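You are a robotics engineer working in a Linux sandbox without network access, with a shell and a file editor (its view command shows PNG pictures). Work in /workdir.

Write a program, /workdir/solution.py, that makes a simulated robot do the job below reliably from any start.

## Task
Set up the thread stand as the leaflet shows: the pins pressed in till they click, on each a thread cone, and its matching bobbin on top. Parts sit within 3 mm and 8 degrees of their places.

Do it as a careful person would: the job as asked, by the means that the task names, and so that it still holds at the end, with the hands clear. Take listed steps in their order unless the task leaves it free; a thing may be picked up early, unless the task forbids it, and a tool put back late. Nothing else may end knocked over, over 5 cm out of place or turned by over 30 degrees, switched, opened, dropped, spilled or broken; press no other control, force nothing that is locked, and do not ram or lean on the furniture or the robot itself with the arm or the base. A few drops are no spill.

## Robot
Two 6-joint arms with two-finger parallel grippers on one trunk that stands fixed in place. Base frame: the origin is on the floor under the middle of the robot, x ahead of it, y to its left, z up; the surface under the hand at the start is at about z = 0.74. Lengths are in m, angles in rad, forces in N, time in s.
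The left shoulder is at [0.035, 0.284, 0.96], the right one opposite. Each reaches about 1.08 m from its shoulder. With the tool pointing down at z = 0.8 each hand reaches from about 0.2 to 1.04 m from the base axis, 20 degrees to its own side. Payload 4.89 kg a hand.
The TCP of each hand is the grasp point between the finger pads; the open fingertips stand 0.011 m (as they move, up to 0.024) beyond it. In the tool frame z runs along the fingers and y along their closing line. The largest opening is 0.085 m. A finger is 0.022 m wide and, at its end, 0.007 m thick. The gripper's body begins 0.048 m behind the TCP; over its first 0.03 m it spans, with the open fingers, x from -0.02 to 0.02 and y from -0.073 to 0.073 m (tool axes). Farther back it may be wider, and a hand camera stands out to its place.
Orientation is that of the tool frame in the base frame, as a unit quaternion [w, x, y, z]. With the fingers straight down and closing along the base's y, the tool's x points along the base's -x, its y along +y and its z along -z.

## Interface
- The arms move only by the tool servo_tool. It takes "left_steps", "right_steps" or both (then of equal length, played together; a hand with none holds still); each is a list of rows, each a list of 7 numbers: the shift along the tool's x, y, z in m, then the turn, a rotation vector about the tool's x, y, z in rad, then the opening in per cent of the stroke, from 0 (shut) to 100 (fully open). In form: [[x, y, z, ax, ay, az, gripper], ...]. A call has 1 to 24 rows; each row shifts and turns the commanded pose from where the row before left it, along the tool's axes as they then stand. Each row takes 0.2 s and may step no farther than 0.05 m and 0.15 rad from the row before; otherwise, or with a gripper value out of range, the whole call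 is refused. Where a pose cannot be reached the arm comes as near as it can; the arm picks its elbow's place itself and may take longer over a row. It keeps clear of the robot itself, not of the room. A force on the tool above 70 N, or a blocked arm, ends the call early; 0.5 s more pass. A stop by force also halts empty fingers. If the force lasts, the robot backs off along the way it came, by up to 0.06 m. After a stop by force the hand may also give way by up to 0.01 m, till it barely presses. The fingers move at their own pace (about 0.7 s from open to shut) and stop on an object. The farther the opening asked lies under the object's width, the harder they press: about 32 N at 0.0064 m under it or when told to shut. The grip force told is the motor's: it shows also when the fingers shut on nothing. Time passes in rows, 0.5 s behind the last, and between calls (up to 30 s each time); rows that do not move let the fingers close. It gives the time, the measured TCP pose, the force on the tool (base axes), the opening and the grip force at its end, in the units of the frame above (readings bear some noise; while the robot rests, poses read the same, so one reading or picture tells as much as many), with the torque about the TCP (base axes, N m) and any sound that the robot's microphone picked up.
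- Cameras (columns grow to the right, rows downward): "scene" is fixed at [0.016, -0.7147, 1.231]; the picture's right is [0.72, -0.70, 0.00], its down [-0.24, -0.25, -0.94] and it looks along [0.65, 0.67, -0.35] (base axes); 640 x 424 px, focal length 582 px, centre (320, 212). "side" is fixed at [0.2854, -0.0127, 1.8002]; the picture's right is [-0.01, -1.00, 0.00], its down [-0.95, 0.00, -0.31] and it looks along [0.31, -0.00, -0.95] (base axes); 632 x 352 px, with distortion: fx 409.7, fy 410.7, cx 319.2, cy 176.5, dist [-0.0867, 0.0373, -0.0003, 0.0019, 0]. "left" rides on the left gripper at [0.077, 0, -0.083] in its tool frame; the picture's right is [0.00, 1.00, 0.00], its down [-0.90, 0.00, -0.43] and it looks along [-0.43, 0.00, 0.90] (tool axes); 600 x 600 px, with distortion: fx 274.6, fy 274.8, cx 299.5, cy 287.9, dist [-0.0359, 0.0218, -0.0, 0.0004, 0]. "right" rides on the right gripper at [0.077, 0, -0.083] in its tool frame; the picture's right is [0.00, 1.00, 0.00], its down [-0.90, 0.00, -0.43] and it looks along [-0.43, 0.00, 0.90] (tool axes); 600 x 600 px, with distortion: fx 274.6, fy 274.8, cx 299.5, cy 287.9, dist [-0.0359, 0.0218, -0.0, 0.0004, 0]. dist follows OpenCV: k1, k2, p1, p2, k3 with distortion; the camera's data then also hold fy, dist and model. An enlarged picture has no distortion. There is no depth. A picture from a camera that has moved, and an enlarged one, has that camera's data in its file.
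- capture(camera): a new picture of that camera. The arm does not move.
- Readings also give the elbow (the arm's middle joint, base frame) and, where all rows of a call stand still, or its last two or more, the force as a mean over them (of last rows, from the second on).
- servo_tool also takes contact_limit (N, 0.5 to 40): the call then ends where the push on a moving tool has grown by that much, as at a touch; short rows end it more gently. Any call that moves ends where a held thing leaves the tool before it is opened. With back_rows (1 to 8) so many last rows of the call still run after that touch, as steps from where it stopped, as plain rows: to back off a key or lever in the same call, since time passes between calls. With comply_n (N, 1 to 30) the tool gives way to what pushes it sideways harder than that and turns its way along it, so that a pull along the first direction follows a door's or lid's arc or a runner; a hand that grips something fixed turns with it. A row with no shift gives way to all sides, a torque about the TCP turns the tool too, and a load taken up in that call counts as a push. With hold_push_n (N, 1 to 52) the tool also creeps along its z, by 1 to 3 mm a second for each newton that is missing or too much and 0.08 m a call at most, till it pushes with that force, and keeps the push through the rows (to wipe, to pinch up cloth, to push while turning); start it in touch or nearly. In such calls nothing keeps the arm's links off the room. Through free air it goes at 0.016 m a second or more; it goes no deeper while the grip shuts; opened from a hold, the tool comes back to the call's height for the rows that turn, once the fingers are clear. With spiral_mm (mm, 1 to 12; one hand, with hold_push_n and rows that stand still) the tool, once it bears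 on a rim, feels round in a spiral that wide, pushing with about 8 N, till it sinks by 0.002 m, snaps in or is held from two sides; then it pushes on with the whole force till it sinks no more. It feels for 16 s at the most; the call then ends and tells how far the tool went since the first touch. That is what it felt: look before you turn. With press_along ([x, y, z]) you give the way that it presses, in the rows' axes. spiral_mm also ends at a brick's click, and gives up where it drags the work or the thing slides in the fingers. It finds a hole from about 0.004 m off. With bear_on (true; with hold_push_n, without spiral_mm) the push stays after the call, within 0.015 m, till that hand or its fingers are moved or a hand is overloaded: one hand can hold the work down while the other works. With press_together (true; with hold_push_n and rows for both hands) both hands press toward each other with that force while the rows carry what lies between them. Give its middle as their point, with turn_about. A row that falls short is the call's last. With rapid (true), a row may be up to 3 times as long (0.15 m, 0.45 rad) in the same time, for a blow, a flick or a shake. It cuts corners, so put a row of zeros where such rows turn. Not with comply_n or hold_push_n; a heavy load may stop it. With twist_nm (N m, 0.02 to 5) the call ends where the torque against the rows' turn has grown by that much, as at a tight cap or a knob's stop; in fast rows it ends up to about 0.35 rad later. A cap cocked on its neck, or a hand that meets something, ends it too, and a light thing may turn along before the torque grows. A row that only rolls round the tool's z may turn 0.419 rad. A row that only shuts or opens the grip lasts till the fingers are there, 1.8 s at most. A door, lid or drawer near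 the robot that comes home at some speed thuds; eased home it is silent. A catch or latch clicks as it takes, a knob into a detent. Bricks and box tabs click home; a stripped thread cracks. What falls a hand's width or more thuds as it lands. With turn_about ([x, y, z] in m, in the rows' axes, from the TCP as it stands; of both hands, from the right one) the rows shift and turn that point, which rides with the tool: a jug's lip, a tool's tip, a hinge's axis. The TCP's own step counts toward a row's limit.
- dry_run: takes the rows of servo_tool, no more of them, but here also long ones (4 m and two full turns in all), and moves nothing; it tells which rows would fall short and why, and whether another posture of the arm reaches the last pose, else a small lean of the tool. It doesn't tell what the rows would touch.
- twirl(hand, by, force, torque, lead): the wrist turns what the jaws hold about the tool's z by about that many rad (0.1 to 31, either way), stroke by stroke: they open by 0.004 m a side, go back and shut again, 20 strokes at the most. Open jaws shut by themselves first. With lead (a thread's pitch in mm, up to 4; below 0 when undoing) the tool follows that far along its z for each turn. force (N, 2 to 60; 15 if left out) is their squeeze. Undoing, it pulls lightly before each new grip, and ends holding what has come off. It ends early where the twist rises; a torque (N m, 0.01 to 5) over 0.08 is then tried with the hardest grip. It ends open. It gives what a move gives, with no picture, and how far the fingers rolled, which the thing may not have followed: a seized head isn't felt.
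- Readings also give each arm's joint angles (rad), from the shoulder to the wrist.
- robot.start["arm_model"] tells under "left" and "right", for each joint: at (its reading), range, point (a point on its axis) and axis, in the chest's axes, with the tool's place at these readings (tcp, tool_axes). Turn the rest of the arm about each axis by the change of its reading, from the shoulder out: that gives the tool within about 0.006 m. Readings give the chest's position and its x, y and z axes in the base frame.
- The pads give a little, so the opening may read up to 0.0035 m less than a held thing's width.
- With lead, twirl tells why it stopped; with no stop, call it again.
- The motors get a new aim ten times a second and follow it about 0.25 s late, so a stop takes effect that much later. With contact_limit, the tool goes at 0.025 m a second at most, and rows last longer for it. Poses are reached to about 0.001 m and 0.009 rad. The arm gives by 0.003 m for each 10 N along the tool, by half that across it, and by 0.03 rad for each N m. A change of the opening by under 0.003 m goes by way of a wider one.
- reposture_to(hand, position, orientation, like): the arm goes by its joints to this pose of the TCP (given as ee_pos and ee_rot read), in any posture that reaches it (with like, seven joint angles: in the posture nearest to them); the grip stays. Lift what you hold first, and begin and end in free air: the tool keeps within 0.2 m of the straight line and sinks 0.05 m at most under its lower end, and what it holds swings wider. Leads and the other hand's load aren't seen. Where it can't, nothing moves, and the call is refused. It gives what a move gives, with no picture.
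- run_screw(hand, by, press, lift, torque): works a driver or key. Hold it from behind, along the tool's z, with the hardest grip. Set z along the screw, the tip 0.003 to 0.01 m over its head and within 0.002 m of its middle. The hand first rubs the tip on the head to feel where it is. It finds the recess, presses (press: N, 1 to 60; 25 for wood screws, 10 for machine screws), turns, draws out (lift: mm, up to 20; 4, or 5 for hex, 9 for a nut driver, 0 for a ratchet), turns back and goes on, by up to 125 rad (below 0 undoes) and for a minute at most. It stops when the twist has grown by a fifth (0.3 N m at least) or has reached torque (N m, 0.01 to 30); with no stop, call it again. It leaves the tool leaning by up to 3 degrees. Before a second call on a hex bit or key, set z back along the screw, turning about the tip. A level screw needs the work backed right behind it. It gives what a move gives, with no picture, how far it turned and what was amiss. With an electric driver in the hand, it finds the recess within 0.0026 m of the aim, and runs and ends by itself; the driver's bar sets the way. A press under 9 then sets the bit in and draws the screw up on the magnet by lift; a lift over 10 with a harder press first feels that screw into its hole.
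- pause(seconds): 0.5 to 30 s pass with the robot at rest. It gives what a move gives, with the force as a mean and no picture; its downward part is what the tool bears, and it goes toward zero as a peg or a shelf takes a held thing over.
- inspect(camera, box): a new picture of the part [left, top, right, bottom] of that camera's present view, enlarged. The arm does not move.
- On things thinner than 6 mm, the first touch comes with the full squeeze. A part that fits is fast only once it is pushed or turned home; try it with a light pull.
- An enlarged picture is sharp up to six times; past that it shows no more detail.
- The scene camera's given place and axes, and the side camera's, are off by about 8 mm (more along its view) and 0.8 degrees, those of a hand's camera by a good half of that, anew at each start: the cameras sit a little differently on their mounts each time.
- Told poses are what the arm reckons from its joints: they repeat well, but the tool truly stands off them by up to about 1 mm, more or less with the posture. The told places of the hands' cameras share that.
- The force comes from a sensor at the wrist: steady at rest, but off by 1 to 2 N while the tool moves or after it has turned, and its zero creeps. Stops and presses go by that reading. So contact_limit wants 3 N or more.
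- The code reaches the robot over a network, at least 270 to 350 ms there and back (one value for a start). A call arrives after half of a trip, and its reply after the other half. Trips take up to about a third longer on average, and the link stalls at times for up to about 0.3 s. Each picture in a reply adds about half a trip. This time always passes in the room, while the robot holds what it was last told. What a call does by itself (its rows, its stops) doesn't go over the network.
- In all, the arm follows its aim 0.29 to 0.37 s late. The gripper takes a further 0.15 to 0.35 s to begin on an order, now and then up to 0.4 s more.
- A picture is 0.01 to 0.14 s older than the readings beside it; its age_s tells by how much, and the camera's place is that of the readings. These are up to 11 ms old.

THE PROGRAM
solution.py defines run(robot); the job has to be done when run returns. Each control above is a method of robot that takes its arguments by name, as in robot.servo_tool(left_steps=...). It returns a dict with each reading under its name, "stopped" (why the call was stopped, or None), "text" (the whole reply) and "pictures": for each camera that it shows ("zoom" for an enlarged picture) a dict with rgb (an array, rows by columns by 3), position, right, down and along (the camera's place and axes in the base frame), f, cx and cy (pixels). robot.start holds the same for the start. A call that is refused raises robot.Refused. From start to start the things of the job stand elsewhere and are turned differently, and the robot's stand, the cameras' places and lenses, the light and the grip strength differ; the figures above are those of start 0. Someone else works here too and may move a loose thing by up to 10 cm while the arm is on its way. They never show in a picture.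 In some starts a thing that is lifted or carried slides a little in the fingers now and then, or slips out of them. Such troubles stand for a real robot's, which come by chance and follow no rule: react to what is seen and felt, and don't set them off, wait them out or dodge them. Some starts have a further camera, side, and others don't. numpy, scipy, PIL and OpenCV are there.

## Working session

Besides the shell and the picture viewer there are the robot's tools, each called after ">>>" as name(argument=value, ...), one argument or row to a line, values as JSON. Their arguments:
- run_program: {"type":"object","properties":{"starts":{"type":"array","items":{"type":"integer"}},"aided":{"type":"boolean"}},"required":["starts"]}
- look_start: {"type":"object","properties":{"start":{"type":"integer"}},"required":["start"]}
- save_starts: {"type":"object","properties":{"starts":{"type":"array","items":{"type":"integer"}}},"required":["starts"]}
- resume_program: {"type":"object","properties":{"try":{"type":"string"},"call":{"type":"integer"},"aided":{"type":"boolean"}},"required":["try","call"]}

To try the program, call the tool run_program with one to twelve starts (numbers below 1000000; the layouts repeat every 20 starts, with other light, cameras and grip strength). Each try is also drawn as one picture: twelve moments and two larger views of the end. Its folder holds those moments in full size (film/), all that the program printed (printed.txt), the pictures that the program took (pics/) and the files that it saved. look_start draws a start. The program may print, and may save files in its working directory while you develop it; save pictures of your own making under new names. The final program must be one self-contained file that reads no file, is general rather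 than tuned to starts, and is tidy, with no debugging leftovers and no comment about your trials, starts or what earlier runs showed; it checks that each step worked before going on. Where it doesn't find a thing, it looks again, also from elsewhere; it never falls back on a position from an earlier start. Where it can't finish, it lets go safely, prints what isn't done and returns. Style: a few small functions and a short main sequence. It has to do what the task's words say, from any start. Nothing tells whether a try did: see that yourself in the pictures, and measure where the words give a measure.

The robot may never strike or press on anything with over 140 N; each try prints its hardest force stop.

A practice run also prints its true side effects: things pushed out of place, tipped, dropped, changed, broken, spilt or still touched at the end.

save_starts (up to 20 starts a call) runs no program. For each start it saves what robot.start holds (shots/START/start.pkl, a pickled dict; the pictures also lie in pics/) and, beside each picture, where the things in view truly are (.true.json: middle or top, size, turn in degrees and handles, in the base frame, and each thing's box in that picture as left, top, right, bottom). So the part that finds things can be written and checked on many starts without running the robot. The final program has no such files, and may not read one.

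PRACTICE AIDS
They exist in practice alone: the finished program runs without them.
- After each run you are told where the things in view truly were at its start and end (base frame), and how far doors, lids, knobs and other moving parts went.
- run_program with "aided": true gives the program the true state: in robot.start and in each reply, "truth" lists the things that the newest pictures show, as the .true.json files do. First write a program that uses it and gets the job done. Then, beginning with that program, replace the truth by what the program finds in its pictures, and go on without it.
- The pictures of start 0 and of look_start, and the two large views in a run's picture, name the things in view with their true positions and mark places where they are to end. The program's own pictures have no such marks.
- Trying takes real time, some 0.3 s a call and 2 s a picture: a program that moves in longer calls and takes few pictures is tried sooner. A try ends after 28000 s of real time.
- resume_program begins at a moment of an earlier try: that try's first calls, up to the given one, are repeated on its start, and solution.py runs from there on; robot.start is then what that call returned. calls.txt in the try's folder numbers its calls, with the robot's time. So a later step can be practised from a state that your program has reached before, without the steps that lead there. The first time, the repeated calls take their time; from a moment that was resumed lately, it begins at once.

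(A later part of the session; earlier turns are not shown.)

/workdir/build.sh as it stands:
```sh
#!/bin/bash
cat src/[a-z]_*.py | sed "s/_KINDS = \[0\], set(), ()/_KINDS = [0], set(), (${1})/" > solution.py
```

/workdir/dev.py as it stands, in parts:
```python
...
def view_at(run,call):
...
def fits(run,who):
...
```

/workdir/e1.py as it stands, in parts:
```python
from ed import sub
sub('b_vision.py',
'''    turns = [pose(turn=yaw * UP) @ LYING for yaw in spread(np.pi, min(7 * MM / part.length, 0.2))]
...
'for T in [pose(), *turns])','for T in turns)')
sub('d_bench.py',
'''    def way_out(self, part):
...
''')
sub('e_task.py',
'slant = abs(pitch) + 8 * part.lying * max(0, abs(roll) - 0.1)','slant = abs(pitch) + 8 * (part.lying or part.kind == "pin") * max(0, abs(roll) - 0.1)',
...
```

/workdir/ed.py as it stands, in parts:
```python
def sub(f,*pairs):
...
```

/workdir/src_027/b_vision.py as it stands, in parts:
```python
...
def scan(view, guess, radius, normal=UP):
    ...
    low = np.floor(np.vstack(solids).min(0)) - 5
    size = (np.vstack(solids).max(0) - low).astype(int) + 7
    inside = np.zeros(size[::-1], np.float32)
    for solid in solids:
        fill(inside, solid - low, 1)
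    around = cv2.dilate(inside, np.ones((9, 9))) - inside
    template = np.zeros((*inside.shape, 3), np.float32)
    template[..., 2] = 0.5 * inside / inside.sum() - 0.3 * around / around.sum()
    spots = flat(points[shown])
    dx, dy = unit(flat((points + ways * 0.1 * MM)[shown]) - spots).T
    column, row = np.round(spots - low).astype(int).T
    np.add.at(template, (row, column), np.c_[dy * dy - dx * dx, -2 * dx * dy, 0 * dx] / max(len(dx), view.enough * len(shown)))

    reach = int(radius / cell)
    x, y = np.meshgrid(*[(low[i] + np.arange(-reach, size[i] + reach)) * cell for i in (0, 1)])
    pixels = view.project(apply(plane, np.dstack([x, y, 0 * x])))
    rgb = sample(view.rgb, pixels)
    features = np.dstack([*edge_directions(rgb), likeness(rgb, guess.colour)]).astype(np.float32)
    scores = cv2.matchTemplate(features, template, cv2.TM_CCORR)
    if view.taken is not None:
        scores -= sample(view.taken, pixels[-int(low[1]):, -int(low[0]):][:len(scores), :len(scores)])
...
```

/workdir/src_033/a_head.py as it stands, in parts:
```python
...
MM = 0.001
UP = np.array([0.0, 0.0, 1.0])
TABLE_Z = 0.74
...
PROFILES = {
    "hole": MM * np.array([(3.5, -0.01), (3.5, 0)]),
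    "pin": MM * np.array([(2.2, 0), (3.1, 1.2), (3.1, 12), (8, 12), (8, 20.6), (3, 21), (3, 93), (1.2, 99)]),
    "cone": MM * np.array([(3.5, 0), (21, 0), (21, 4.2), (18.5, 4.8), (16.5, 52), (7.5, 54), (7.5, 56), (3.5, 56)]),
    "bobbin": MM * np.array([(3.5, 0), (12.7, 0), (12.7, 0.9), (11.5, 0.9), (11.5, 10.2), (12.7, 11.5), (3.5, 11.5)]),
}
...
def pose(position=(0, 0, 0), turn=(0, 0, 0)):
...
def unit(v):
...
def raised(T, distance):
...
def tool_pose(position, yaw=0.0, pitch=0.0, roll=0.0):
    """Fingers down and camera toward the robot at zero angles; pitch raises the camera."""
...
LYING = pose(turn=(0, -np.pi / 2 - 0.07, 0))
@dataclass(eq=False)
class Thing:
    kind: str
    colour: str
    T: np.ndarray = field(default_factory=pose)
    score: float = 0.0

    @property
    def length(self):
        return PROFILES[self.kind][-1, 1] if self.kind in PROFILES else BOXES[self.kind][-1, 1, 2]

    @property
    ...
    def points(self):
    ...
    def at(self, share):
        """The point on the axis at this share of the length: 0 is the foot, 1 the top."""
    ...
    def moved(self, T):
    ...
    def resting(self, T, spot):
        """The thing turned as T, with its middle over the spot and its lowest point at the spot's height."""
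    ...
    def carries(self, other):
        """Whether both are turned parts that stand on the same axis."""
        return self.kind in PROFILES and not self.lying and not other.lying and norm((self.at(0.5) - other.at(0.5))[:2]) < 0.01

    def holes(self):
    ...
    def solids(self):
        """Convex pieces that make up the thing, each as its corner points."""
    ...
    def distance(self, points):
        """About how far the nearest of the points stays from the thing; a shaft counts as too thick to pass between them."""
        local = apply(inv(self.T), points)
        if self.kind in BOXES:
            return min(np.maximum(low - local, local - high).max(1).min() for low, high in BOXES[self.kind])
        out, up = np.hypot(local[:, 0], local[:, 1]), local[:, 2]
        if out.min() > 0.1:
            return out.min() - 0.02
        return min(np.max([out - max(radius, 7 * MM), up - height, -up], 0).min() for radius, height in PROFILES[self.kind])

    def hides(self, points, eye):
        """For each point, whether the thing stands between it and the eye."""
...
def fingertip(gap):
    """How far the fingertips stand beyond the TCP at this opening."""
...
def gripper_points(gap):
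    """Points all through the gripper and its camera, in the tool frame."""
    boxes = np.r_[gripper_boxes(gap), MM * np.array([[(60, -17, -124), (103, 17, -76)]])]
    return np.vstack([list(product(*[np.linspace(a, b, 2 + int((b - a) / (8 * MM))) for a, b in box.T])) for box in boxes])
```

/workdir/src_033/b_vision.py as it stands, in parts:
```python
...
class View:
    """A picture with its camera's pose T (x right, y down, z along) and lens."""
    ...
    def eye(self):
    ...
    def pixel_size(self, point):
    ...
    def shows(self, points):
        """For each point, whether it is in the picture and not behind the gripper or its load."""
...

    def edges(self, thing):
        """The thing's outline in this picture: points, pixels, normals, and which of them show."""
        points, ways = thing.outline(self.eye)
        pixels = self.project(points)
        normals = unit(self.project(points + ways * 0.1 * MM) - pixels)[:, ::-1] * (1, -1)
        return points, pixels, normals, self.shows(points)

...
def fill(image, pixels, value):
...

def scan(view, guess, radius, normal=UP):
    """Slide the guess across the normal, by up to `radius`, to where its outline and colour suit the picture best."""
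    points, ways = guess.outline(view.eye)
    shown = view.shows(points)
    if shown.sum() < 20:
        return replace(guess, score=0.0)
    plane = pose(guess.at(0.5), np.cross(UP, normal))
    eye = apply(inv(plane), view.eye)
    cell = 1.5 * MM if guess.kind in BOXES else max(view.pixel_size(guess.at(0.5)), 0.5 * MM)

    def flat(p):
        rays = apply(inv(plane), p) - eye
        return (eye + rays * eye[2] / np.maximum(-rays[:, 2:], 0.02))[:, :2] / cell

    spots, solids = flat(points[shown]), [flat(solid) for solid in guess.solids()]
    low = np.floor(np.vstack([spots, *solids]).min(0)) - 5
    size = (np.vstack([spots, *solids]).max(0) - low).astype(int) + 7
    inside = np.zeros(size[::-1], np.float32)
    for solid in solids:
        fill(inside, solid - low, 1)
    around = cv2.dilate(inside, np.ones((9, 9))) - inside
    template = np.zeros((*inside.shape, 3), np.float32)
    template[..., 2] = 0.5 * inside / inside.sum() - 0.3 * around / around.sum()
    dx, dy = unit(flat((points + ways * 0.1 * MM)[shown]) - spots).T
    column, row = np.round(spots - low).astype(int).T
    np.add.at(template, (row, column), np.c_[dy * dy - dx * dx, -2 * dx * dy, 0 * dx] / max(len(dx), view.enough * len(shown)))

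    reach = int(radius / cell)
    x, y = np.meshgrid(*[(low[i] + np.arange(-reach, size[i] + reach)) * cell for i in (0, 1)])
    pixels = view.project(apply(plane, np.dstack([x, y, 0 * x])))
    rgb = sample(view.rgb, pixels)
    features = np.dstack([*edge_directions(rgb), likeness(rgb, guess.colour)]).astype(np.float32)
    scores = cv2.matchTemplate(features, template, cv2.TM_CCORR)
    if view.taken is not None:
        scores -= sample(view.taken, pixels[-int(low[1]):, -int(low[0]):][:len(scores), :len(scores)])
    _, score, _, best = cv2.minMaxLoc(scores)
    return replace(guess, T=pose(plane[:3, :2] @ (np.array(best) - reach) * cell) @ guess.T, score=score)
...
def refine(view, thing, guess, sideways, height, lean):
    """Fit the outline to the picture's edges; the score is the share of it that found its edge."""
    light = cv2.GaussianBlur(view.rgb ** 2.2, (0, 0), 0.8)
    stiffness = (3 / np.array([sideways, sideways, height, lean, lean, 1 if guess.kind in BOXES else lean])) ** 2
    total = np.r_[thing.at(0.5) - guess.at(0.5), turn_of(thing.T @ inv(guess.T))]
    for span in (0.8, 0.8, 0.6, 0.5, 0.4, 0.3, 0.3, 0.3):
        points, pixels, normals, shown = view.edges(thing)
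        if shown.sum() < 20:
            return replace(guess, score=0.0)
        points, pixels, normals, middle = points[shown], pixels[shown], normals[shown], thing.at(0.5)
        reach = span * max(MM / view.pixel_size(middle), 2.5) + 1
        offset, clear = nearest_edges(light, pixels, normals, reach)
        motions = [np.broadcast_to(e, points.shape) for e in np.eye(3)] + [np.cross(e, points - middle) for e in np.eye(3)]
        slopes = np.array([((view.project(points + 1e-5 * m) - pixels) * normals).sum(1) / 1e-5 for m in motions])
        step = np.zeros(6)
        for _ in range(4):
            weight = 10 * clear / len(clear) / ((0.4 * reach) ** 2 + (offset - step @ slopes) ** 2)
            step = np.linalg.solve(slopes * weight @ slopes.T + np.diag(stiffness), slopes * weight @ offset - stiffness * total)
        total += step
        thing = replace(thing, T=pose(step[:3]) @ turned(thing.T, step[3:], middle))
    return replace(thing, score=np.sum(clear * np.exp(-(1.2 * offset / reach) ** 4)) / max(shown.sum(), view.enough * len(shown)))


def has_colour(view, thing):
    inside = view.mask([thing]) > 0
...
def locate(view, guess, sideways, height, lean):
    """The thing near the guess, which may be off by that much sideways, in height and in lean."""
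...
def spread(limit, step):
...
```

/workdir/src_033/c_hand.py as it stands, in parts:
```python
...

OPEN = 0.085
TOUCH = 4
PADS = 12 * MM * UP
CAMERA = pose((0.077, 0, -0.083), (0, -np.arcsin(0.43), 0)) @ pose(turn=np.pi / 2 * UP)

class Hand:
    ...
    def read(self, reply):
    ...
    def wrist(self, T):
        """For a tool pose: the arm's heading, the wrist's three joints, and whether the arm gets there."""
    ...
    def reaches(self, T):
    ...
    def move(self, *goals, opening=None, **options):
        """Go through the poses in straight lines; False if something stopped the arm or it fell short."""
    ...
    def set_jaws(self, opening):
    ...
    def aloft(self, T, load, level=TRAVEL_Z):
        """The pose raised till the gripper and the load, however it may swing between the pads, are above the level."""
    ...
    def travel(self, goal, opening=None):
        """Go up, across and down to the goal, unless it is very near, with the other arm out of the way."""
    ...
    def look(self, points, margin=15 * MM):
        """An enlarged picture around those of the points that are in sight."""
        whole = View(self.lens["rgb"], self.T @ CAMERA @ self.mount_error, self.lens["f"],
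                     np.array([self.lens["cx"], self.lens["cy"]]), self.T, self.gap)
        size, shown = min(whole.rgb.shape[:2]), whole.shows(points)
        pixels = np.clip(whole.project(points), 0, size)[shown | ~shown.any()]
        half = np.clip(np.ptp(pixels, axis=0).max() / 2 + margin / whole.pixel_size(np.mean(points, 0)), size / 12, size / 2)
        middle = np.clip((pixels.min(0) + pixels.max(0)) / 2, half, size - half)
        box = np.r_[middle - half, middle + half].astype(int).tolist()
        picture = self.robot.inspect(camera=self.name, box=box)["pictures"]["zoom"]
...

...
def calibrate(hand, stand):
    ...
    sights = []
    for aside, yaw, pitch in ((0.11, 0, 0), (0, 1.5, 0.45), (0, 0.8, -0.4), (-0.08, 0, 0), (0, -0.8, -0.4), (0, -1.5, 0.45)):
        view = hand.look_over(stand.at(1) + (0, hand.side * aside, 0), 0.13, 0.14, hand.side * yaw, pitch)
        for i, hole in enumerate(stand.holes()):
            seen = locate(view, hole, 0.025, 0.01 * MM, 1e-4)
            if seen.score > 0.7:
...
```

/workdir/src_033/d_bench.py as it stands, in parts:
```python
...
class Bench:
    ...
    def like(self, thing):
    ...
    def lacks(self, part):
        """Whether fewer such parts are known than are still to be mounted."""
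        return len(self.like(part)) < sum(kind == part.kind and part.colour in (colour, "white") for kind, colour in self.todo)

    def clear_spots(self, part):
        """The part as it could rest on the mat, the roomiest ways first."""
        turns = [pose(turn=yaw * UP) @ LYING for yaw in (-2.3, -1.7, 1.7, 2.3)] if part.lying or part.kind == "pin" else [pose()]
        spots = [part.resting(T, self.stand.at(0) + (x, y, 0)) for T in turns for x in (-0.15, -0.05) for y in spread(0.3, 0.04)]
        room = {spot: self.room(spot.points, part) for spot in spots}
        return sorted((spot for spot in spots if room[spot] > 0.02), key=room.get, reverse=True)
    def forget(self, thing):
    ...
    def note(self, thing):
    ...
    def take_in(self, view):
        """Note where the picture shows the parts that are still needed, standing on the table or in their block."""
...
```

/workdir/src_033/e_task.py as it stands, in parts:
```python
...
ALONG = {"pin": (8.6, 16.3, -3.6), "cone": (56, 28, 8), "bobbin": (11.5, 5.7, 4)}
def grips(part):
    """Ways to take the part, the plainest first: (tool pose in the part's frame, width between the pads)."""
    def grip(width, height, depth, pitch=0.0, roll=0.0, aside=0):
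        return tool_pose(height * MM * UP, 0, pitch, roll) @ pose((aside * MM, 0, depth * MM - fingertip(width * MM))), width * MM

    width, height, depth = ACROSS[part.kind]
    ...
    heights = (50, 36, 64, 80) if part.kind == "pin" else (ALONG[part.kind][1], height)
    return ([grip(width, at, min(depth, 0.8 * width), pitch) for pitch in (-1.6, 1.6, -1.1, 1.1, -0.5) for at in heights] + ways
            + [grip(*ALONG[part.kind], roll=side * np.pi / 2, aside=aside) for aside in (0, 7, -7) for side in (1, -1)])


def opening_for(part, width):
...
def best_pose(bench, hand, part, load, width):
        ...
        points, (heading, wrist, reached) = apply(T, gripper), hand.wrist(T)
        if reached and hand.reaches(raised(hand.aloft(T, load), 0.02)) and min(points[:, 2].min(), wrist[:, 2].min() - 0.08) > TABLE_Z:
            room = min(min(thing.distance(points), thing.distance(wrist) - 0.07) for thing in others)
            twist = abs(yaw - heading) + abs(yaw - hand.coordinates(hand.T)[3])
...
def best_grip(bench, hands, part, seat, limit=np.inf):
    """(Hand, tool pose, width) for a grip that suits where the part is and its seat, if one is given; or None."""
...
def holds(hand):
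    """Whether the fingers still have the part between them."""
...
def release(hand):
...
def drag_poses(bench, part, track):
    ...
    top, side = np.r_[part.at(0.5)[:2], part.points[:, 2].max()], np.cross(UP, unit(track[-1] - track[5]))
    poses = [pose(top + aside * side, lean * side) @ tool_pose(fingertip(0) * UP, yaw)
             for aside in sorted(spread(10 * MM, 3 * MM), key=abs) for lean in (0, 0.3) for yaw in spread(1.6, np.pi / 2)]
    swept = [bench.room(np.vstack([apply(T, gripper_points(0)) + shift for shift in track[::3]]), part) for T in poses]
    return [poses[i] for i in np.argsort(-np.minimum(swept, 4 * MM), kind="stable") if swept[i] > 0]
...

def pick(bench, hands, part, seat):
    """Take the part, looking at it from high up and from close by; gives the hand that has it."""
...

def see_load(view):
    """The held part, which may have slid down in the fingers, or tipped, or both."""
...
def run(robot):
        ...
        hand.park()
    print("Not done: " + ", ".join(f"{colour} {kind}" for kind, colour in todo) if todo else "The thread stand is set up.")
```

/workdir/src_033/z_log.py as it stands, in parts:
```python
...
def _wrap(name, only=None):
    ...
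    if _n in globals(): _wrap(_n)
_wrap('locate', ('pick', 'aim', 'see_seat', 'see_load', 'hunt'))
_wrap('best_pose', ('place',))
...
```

```bash
cd /workdir && cat > e2.py <<'EOF'
from ed import sub
sub('a_head.py',
'''        return self.kind in PROFILES and not self.lying and not other.lying and norm((self.at(0.5) - other.at(0.5))[:2]) < 0.01
''','''        upright = self.kind in PROFILES and not self.lying and not other.lying
        return upright and norm((self.at(0.5) - other.at(0.5))[:2]) < 0.01
''',
'''"""About how far the nearest of the points stays from the thing; a shaft counts as too thick to pass between them."""''',
'''"""About how near the points come; a shaft is taken to be thicker, so that it cannot pass between them."""''',
'''        return min(np.max([out - max(radius, 7 * MM), up - height, -up], 0).min() for radius, height in PROFILES[self.kind])
''','''        return min(np.max([out - max(radius, 7 * MM), up - height, -up], 0).min()
                   for radius, height in PROFILES[self.kind])
''',
'''    return np.vstack([list(product(*[np.linspace(a, b, 2 + int((b - a) / (8 * MM))) for a, b in box.T])) for box in boxes])
''','''    grids = [[np.linspace(a, b, 2 + int((b - a) / (8 * MM))) for a, b in box.T] for box in boxes]
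    return np.vstack([list(product(*grid)) for grid in grids])
''',
'''class Thing:
''','''class Thing:
    """A part, hole or board at the pose T, and how well a picture bore that out."""
''')
sub('b_vision.py',
'''def scan(view, guess, radius, normal=UP):
''','''def make_template(solids, spots, ways, weight):
    """What a thing would add to the edge and colour maps, and the cell at which that patch begins."""
    low = np.floor(np.vstack([spots, *solids]).min(0)) - 5
    size = (np.vstack([spots, *solids]).max(0) - low).astype(int) + 7
    inside = np.zeros(size[::-1], np.float32)
    for solid in solids:
        fill(inside, solid - low, 1)
    around = cv2.dilate(inside, np.ones((9, 9))) - inside
    template = np.zeros((*inside.shape, 3), np.float32)
    template[..., 2] = 0.5 * inside / inside.sum() - 0.3 * around / around.sum()
    (dx, dy), (column, row) = ways.T, np.round(spots - low).astype(int).T
    np.add.at(template, (row, column), np.c_[dy * dy - dx * dx, -2 * dx * dy, 0 * dx] * weight)
    return template, low


def scan(view, guess, radius, normal=UP):
''',
'''    spots, solids = flat(points[shown]), [flat(solid) for solid in guess.solids()]
    low = np.floor(np.vstack([spots, *solids]).min(0)) - 5
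    size = (np.vstack([spots, *solids]).max(0) - low).astype(int) + 7
    inside = np.zeros(size[::-1], np.float32)
    for solid in solids:
        fill(inside, solid - low, 1)
    around = cv2.dilate(inside, np.ones((9, 9))) - inside
    template = np.zeros((*inside.shape, 3), np.float32)
    template[..., 2] = 0.5 * inside / inside.sum() - 0.3 * around / around.sum()
    dx, dy = unit(flat((points + ways * 0.1 * MM)[shown]) - spots).T
    column, row = np.round(spots - low).astype(int).T
    np.add.at(template, (row, column), np.c_[dy * dy - dx * dx, -2 * dx * dy, 0 * dx] / max(len(dx), view.enough * len(shown)))

    reach = int(radius / cell)
''','''    spots = flat(points[shown])
    ways = unit(flat((points + ways * 0.1 * MM)[shown]) - spots)
    template, low = make_template([flat(solid) for solid in guess.solids()], spots, ways, view.weight(shown))
    size, reach = template.shape[1::-1], int(radius / cell)
''',
'''    def edges(self, thing):
''','''    def weight(self, shown):
        """What each shown point of an outline can add to its score."""
        return 1 / max(shown.sum(), self.enough * len(shown))

    def edges(self, thing):
''',
'''        motions = [np.broadcast_to(e, points.shape) for e in np.eye(3)] + [np.cross(e, points - middle) for e in np.eye(3)]
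''','''        motions = [*np.eye(3), *(np.cross(axis, points - middle) for axis in np.eye(3))]
''',
'''            step = np.linalg.solve(slopes * weight @ slopes.T + np.diag(stiffness), slopes * weight @ offset - stiffness * total)
''','''            step = np.linalg.solve(slopes * weight @ slopes.T + np.diag(stiffness),
                                   slopes * weight @ offset - stiffness * total)
''',
''' / max(shown.sum(), view.enough * len(shown)))


def has_colour''',''' * view.weight(shown))


def has_colour''')
sub('c_hand.py',
'''        half = np.clip(np.ptp(pixels, axis=0).max() / 2 + margin / whole.pixel_size(np.mean(points, 0)), size / 12, size / 2)
''','''        border = margin / whole.pixel_size(np.mean(points, 0))
        half = np.clip(np.ptp(pixels, axis=0).max() / 2 + border, size / 12, size / 2)
''',
'''    for aside, yaw, pitch in ((0.11, 0, 0), (0, 1.5, 0.45), (0, 0.8, -0.4), (-0.08, 0, 0), (0, -0.8, -0.4), (0, -1.5, 0.45)):
''','''    for aside, yaw, pitch in ((0.11, 0, 0), (0, 1.5, 0.45), (0, 0.8, -0.4),
                              (-0.08, 0, 0), (0, -0.8, -0.4), (0, -1.5, 0.45)):
''',
'''OPEN = 0.085
TOUCH = 4
PADS = 12 * MM * UP
''','''OPEN = 0.085  # the largest opening
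TOUCH = 4  # the force that counts as a touch
PADS = 12 * MM * UP  # about where a part is pinched, in the tool frame
''')
sub('d_bench.py',
'''        return len(self.like(part)) < sum(kind == part.kind and part.colour in (colour, "white") for kind, colour in self.todo)
''','''        needed = sum(kind == part.kind and part.colour in (colour, "white") for kind, colour in self.todo)
        return len(self.like(part)) < needed
''',
'''        turns = [pose(turn=yaw * UP) @ LYING for yaw in (-2.3, -1.7, 1.7, 2.3)] if part.lying or part.kind == "pin" else [pose()]
        spots = [part.resting(T, self.stand.at(0) + (x, y, 0)) for T in turns for x in (-0.15, -0.05) for y in spread(0.3, 0.04)]
''','''        lying = part.lying or part.kind == "pin"
        turns = [pose(turn=yaw * UP) @ LYING for yaw in (-2.3, -1.7, 1.7, 2.3)] if lying else [pose()]
        spots = [part.resting(T, self.stand.at(0) + (x, y, 0))
                 for T in turns for x in (-0.15, -0.05) for y in spread(0.3, 0.04)]
''')
sub('e_task.py',
'''        return tool_pose(height * MM * UP, 0, pitch, roll) @ pose((aside * MM, 0, depth * MM - fingertip(width * MM))), width * MM
''','''        shift = pose((aside * MM, 0, depth * MM - fingertip(width * MM)))
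        return tool_pose(height * MM * UP, 0, pitch, roll) @ shift, width * MM
''',
'''    return ([grip(width, at, min(depth, 0.8 * width), pitch) for pitch in (-1.6, 1.6, -1.1, 1.1, -0.5) for at in heights] + ways
            + [grip(*ALONG[part.kind], roll=side * np.pi / 2, aside=aside) for aside in (0, 7, -7) for side in (1, -1)])
''','''    pitches = (-1.6, 1.6, -1.1, 1.1, -0.5)
    by_the_flank = [grip(width, at, min(depth, 0.8 * width), pitch) for pitch in pitches for at in heights]
    by_the_ends = [grip(*ALONG[part.kind], 0, side * np.pi / 2, aside) for aside in (0, 7, -7) for side in (1, -1)]
    return by_the_flank + ways + by_the_ends
''',
'''        if reached and hand.reaches(raised(hand.aloft(T, load), 0.02)) and min(points[:, 2].min(), wrist[:, 2].min() - 0.08) > TABLE_Z:
''','''        off_the_table = min(points[:, 2].min(), wrist[:, 2].min() - 0.08) > TABLE_Z
        if reached and off_the_table and hand.reaches(raised(hand.aloft(T, load), 0.02)):
''',
'''    poses = [pose(top + aside * side, lean * side) @ tool_pose(fingertip(0) * UP, yaw)
             for aside in sorted(spread(10 * MM, 3 * MM), key=abs) for lean in (0, 0.3) for yaw in spread(1.6, np.pi / 2)]
''','''    ways = product(sorted(spread(10 * MM, 3 * MM), key=abs), (0, 0.3), spread(1.6, np.pi / 2))
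    poses = [pose(top + aside * side, lean * side) @ tool_pose(fingertip(0) * UP, yaw) for aside, lean, yaw in ways]
''',
'''    print("Not done: " + ", ".join(f"{colour} {kind}" for kind, colour in todo) if todo else "The thread stand is set up.")
''','''    undone = ", ".join(f"the {kind} at the {colour} place" for kind, colour in todo)
    print(f"Not done: {undone}." if todo else "The thread stand is set up.")
''')
s=open('/workdir/src/e_task.py').read()
a,b=s.index('def pick('),s.index('def see_load(')
s=s[:a]+'''def see_again(bench, view, part):
    """The part as this picture shows it, or as last seen if it is hidden; None if it is not there."""
    bench.forget(part)
    if not bench.shows(part, view):
        return part
    part = locate(view, part, 12 * MM, 6 * MM, 0.25 if part.lying else min(8 * MM / part.length, 0.25))
    if part.score < (0.7 if part.kind == "pin" and not part.lying else 0.55) or not has_colour(view, part):
        return None
    bench.note(part)
    return part


def grasp(hand, part, T, width):
    """Feel down to the pose and shut the fingers; if they do not get the part, leave it."""
    if not hand.move(T, raised(T, -5 * MM * part.lying), contact_limit=TOUCH):
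        hand.move(raised(hand.T, fingertip(width) - fingertip(hand.gap)))
    hand.load, hand.source, hand.width = part.moved(inv(hand.T)), part, width
    if hand.T[2, 3] - T[2, 3] < 4.5 * MM:
        hand.set_jaws(0)
        if holds(hand):
            return True
    release(hand)
    return False


def pick(bench, hands, part, seat):
    """Take the part, looking at it from high up and from close by; gives the hand that has it, or None."""
    hand, T, width = best_grip(bench, hands, part, seat)
    grip = inv(part.T) @ T
    hand.travel(hand.aloft(T, None), opening_for(part, width))
    for margin in (0.08, 0.03):
        view = hand.look([part.at(share) for share in np.linspace(0, 1, 9)], margin)
        if margin > 0.05:
            bench.take_in(view)
        part = see_again(bench, view, part)
        if not part:
            break
        _, T, width = best_grip(bench, [hand], part, seat) or (hand, part.T @ grip, width)
        above = hand.aloft(T, None, part.points[:, 2].max() + 0.015)
        astride = above @ pose((0, (inv(above) @ T)[1, 3], 0))
        if not hand.travel(astride, opening_for(part, width)):
            break
    else:
        if grasp(hand, part, T, width):
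            bench.forget(part)
            return hand
    bench.failed_grips.append(T)
    return None


'''+s[b:]
open('/workdir/src/e_task.py','w').write(s)
EOF
python e2.py; awk 'length>120{print FILENAME":"FNR": "$0}' src/[a-y]_*.py
python - <<'EOF'
from ed import sub
sub('z_log.py',"_wrap('locate', ('pick', 'aim'","_wrap('locate', ('see_again', 'aim'")
EOF
cat > t52.py <<'EOF'
from t35 import *
import types
old=types.ModuleType('old');sys.modules['old']=old;exec(''.join(open(f).read() for f in sorted(glob.glob('src_033/[a-y]_*.py'))),old.__dict__)
worst=0;n=0
for call,who,args,g,res in list(fits('031_start1',('pick','aim')))[::6]:
    v=view_at('031_start1',call);ov=old.View(v.rgb,v.T,v.f,v.centre,v.tool,v.gap,v.held)
    a=[float(x) for x in args.split()];p,q=locate(v,g,*a),old.locate(ov,g,*a);worst=max(worst,abs(p.T-q.T).max(),abs(p.score-q.score));n+=1
print(n,worst)
for k in ('pin','cone','bobbin'):
    for T in (pose(),LYING):
        t=Thing(k,'red',T);print(k,max(abs(a[0]-b[0]).max()+abs(a[1]-b[1]) for a,b in zip(grips(t),old.grips(t),strict=True)))
print(abs(gripper_points(.03)-old.gripper_points(.03)).max())
EOF
python t52.py
```

```text
9 1.1102230246251565e-16
pin 0.0
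pin 0.0
cone 0.0
cone 0.0
bobbin 0.0
bobbin 0.0
0.0
```

```bash
cd /workdir && ./build.sh && python -c "import solution" && cp -r src src_034
```

```text
(no output)
```

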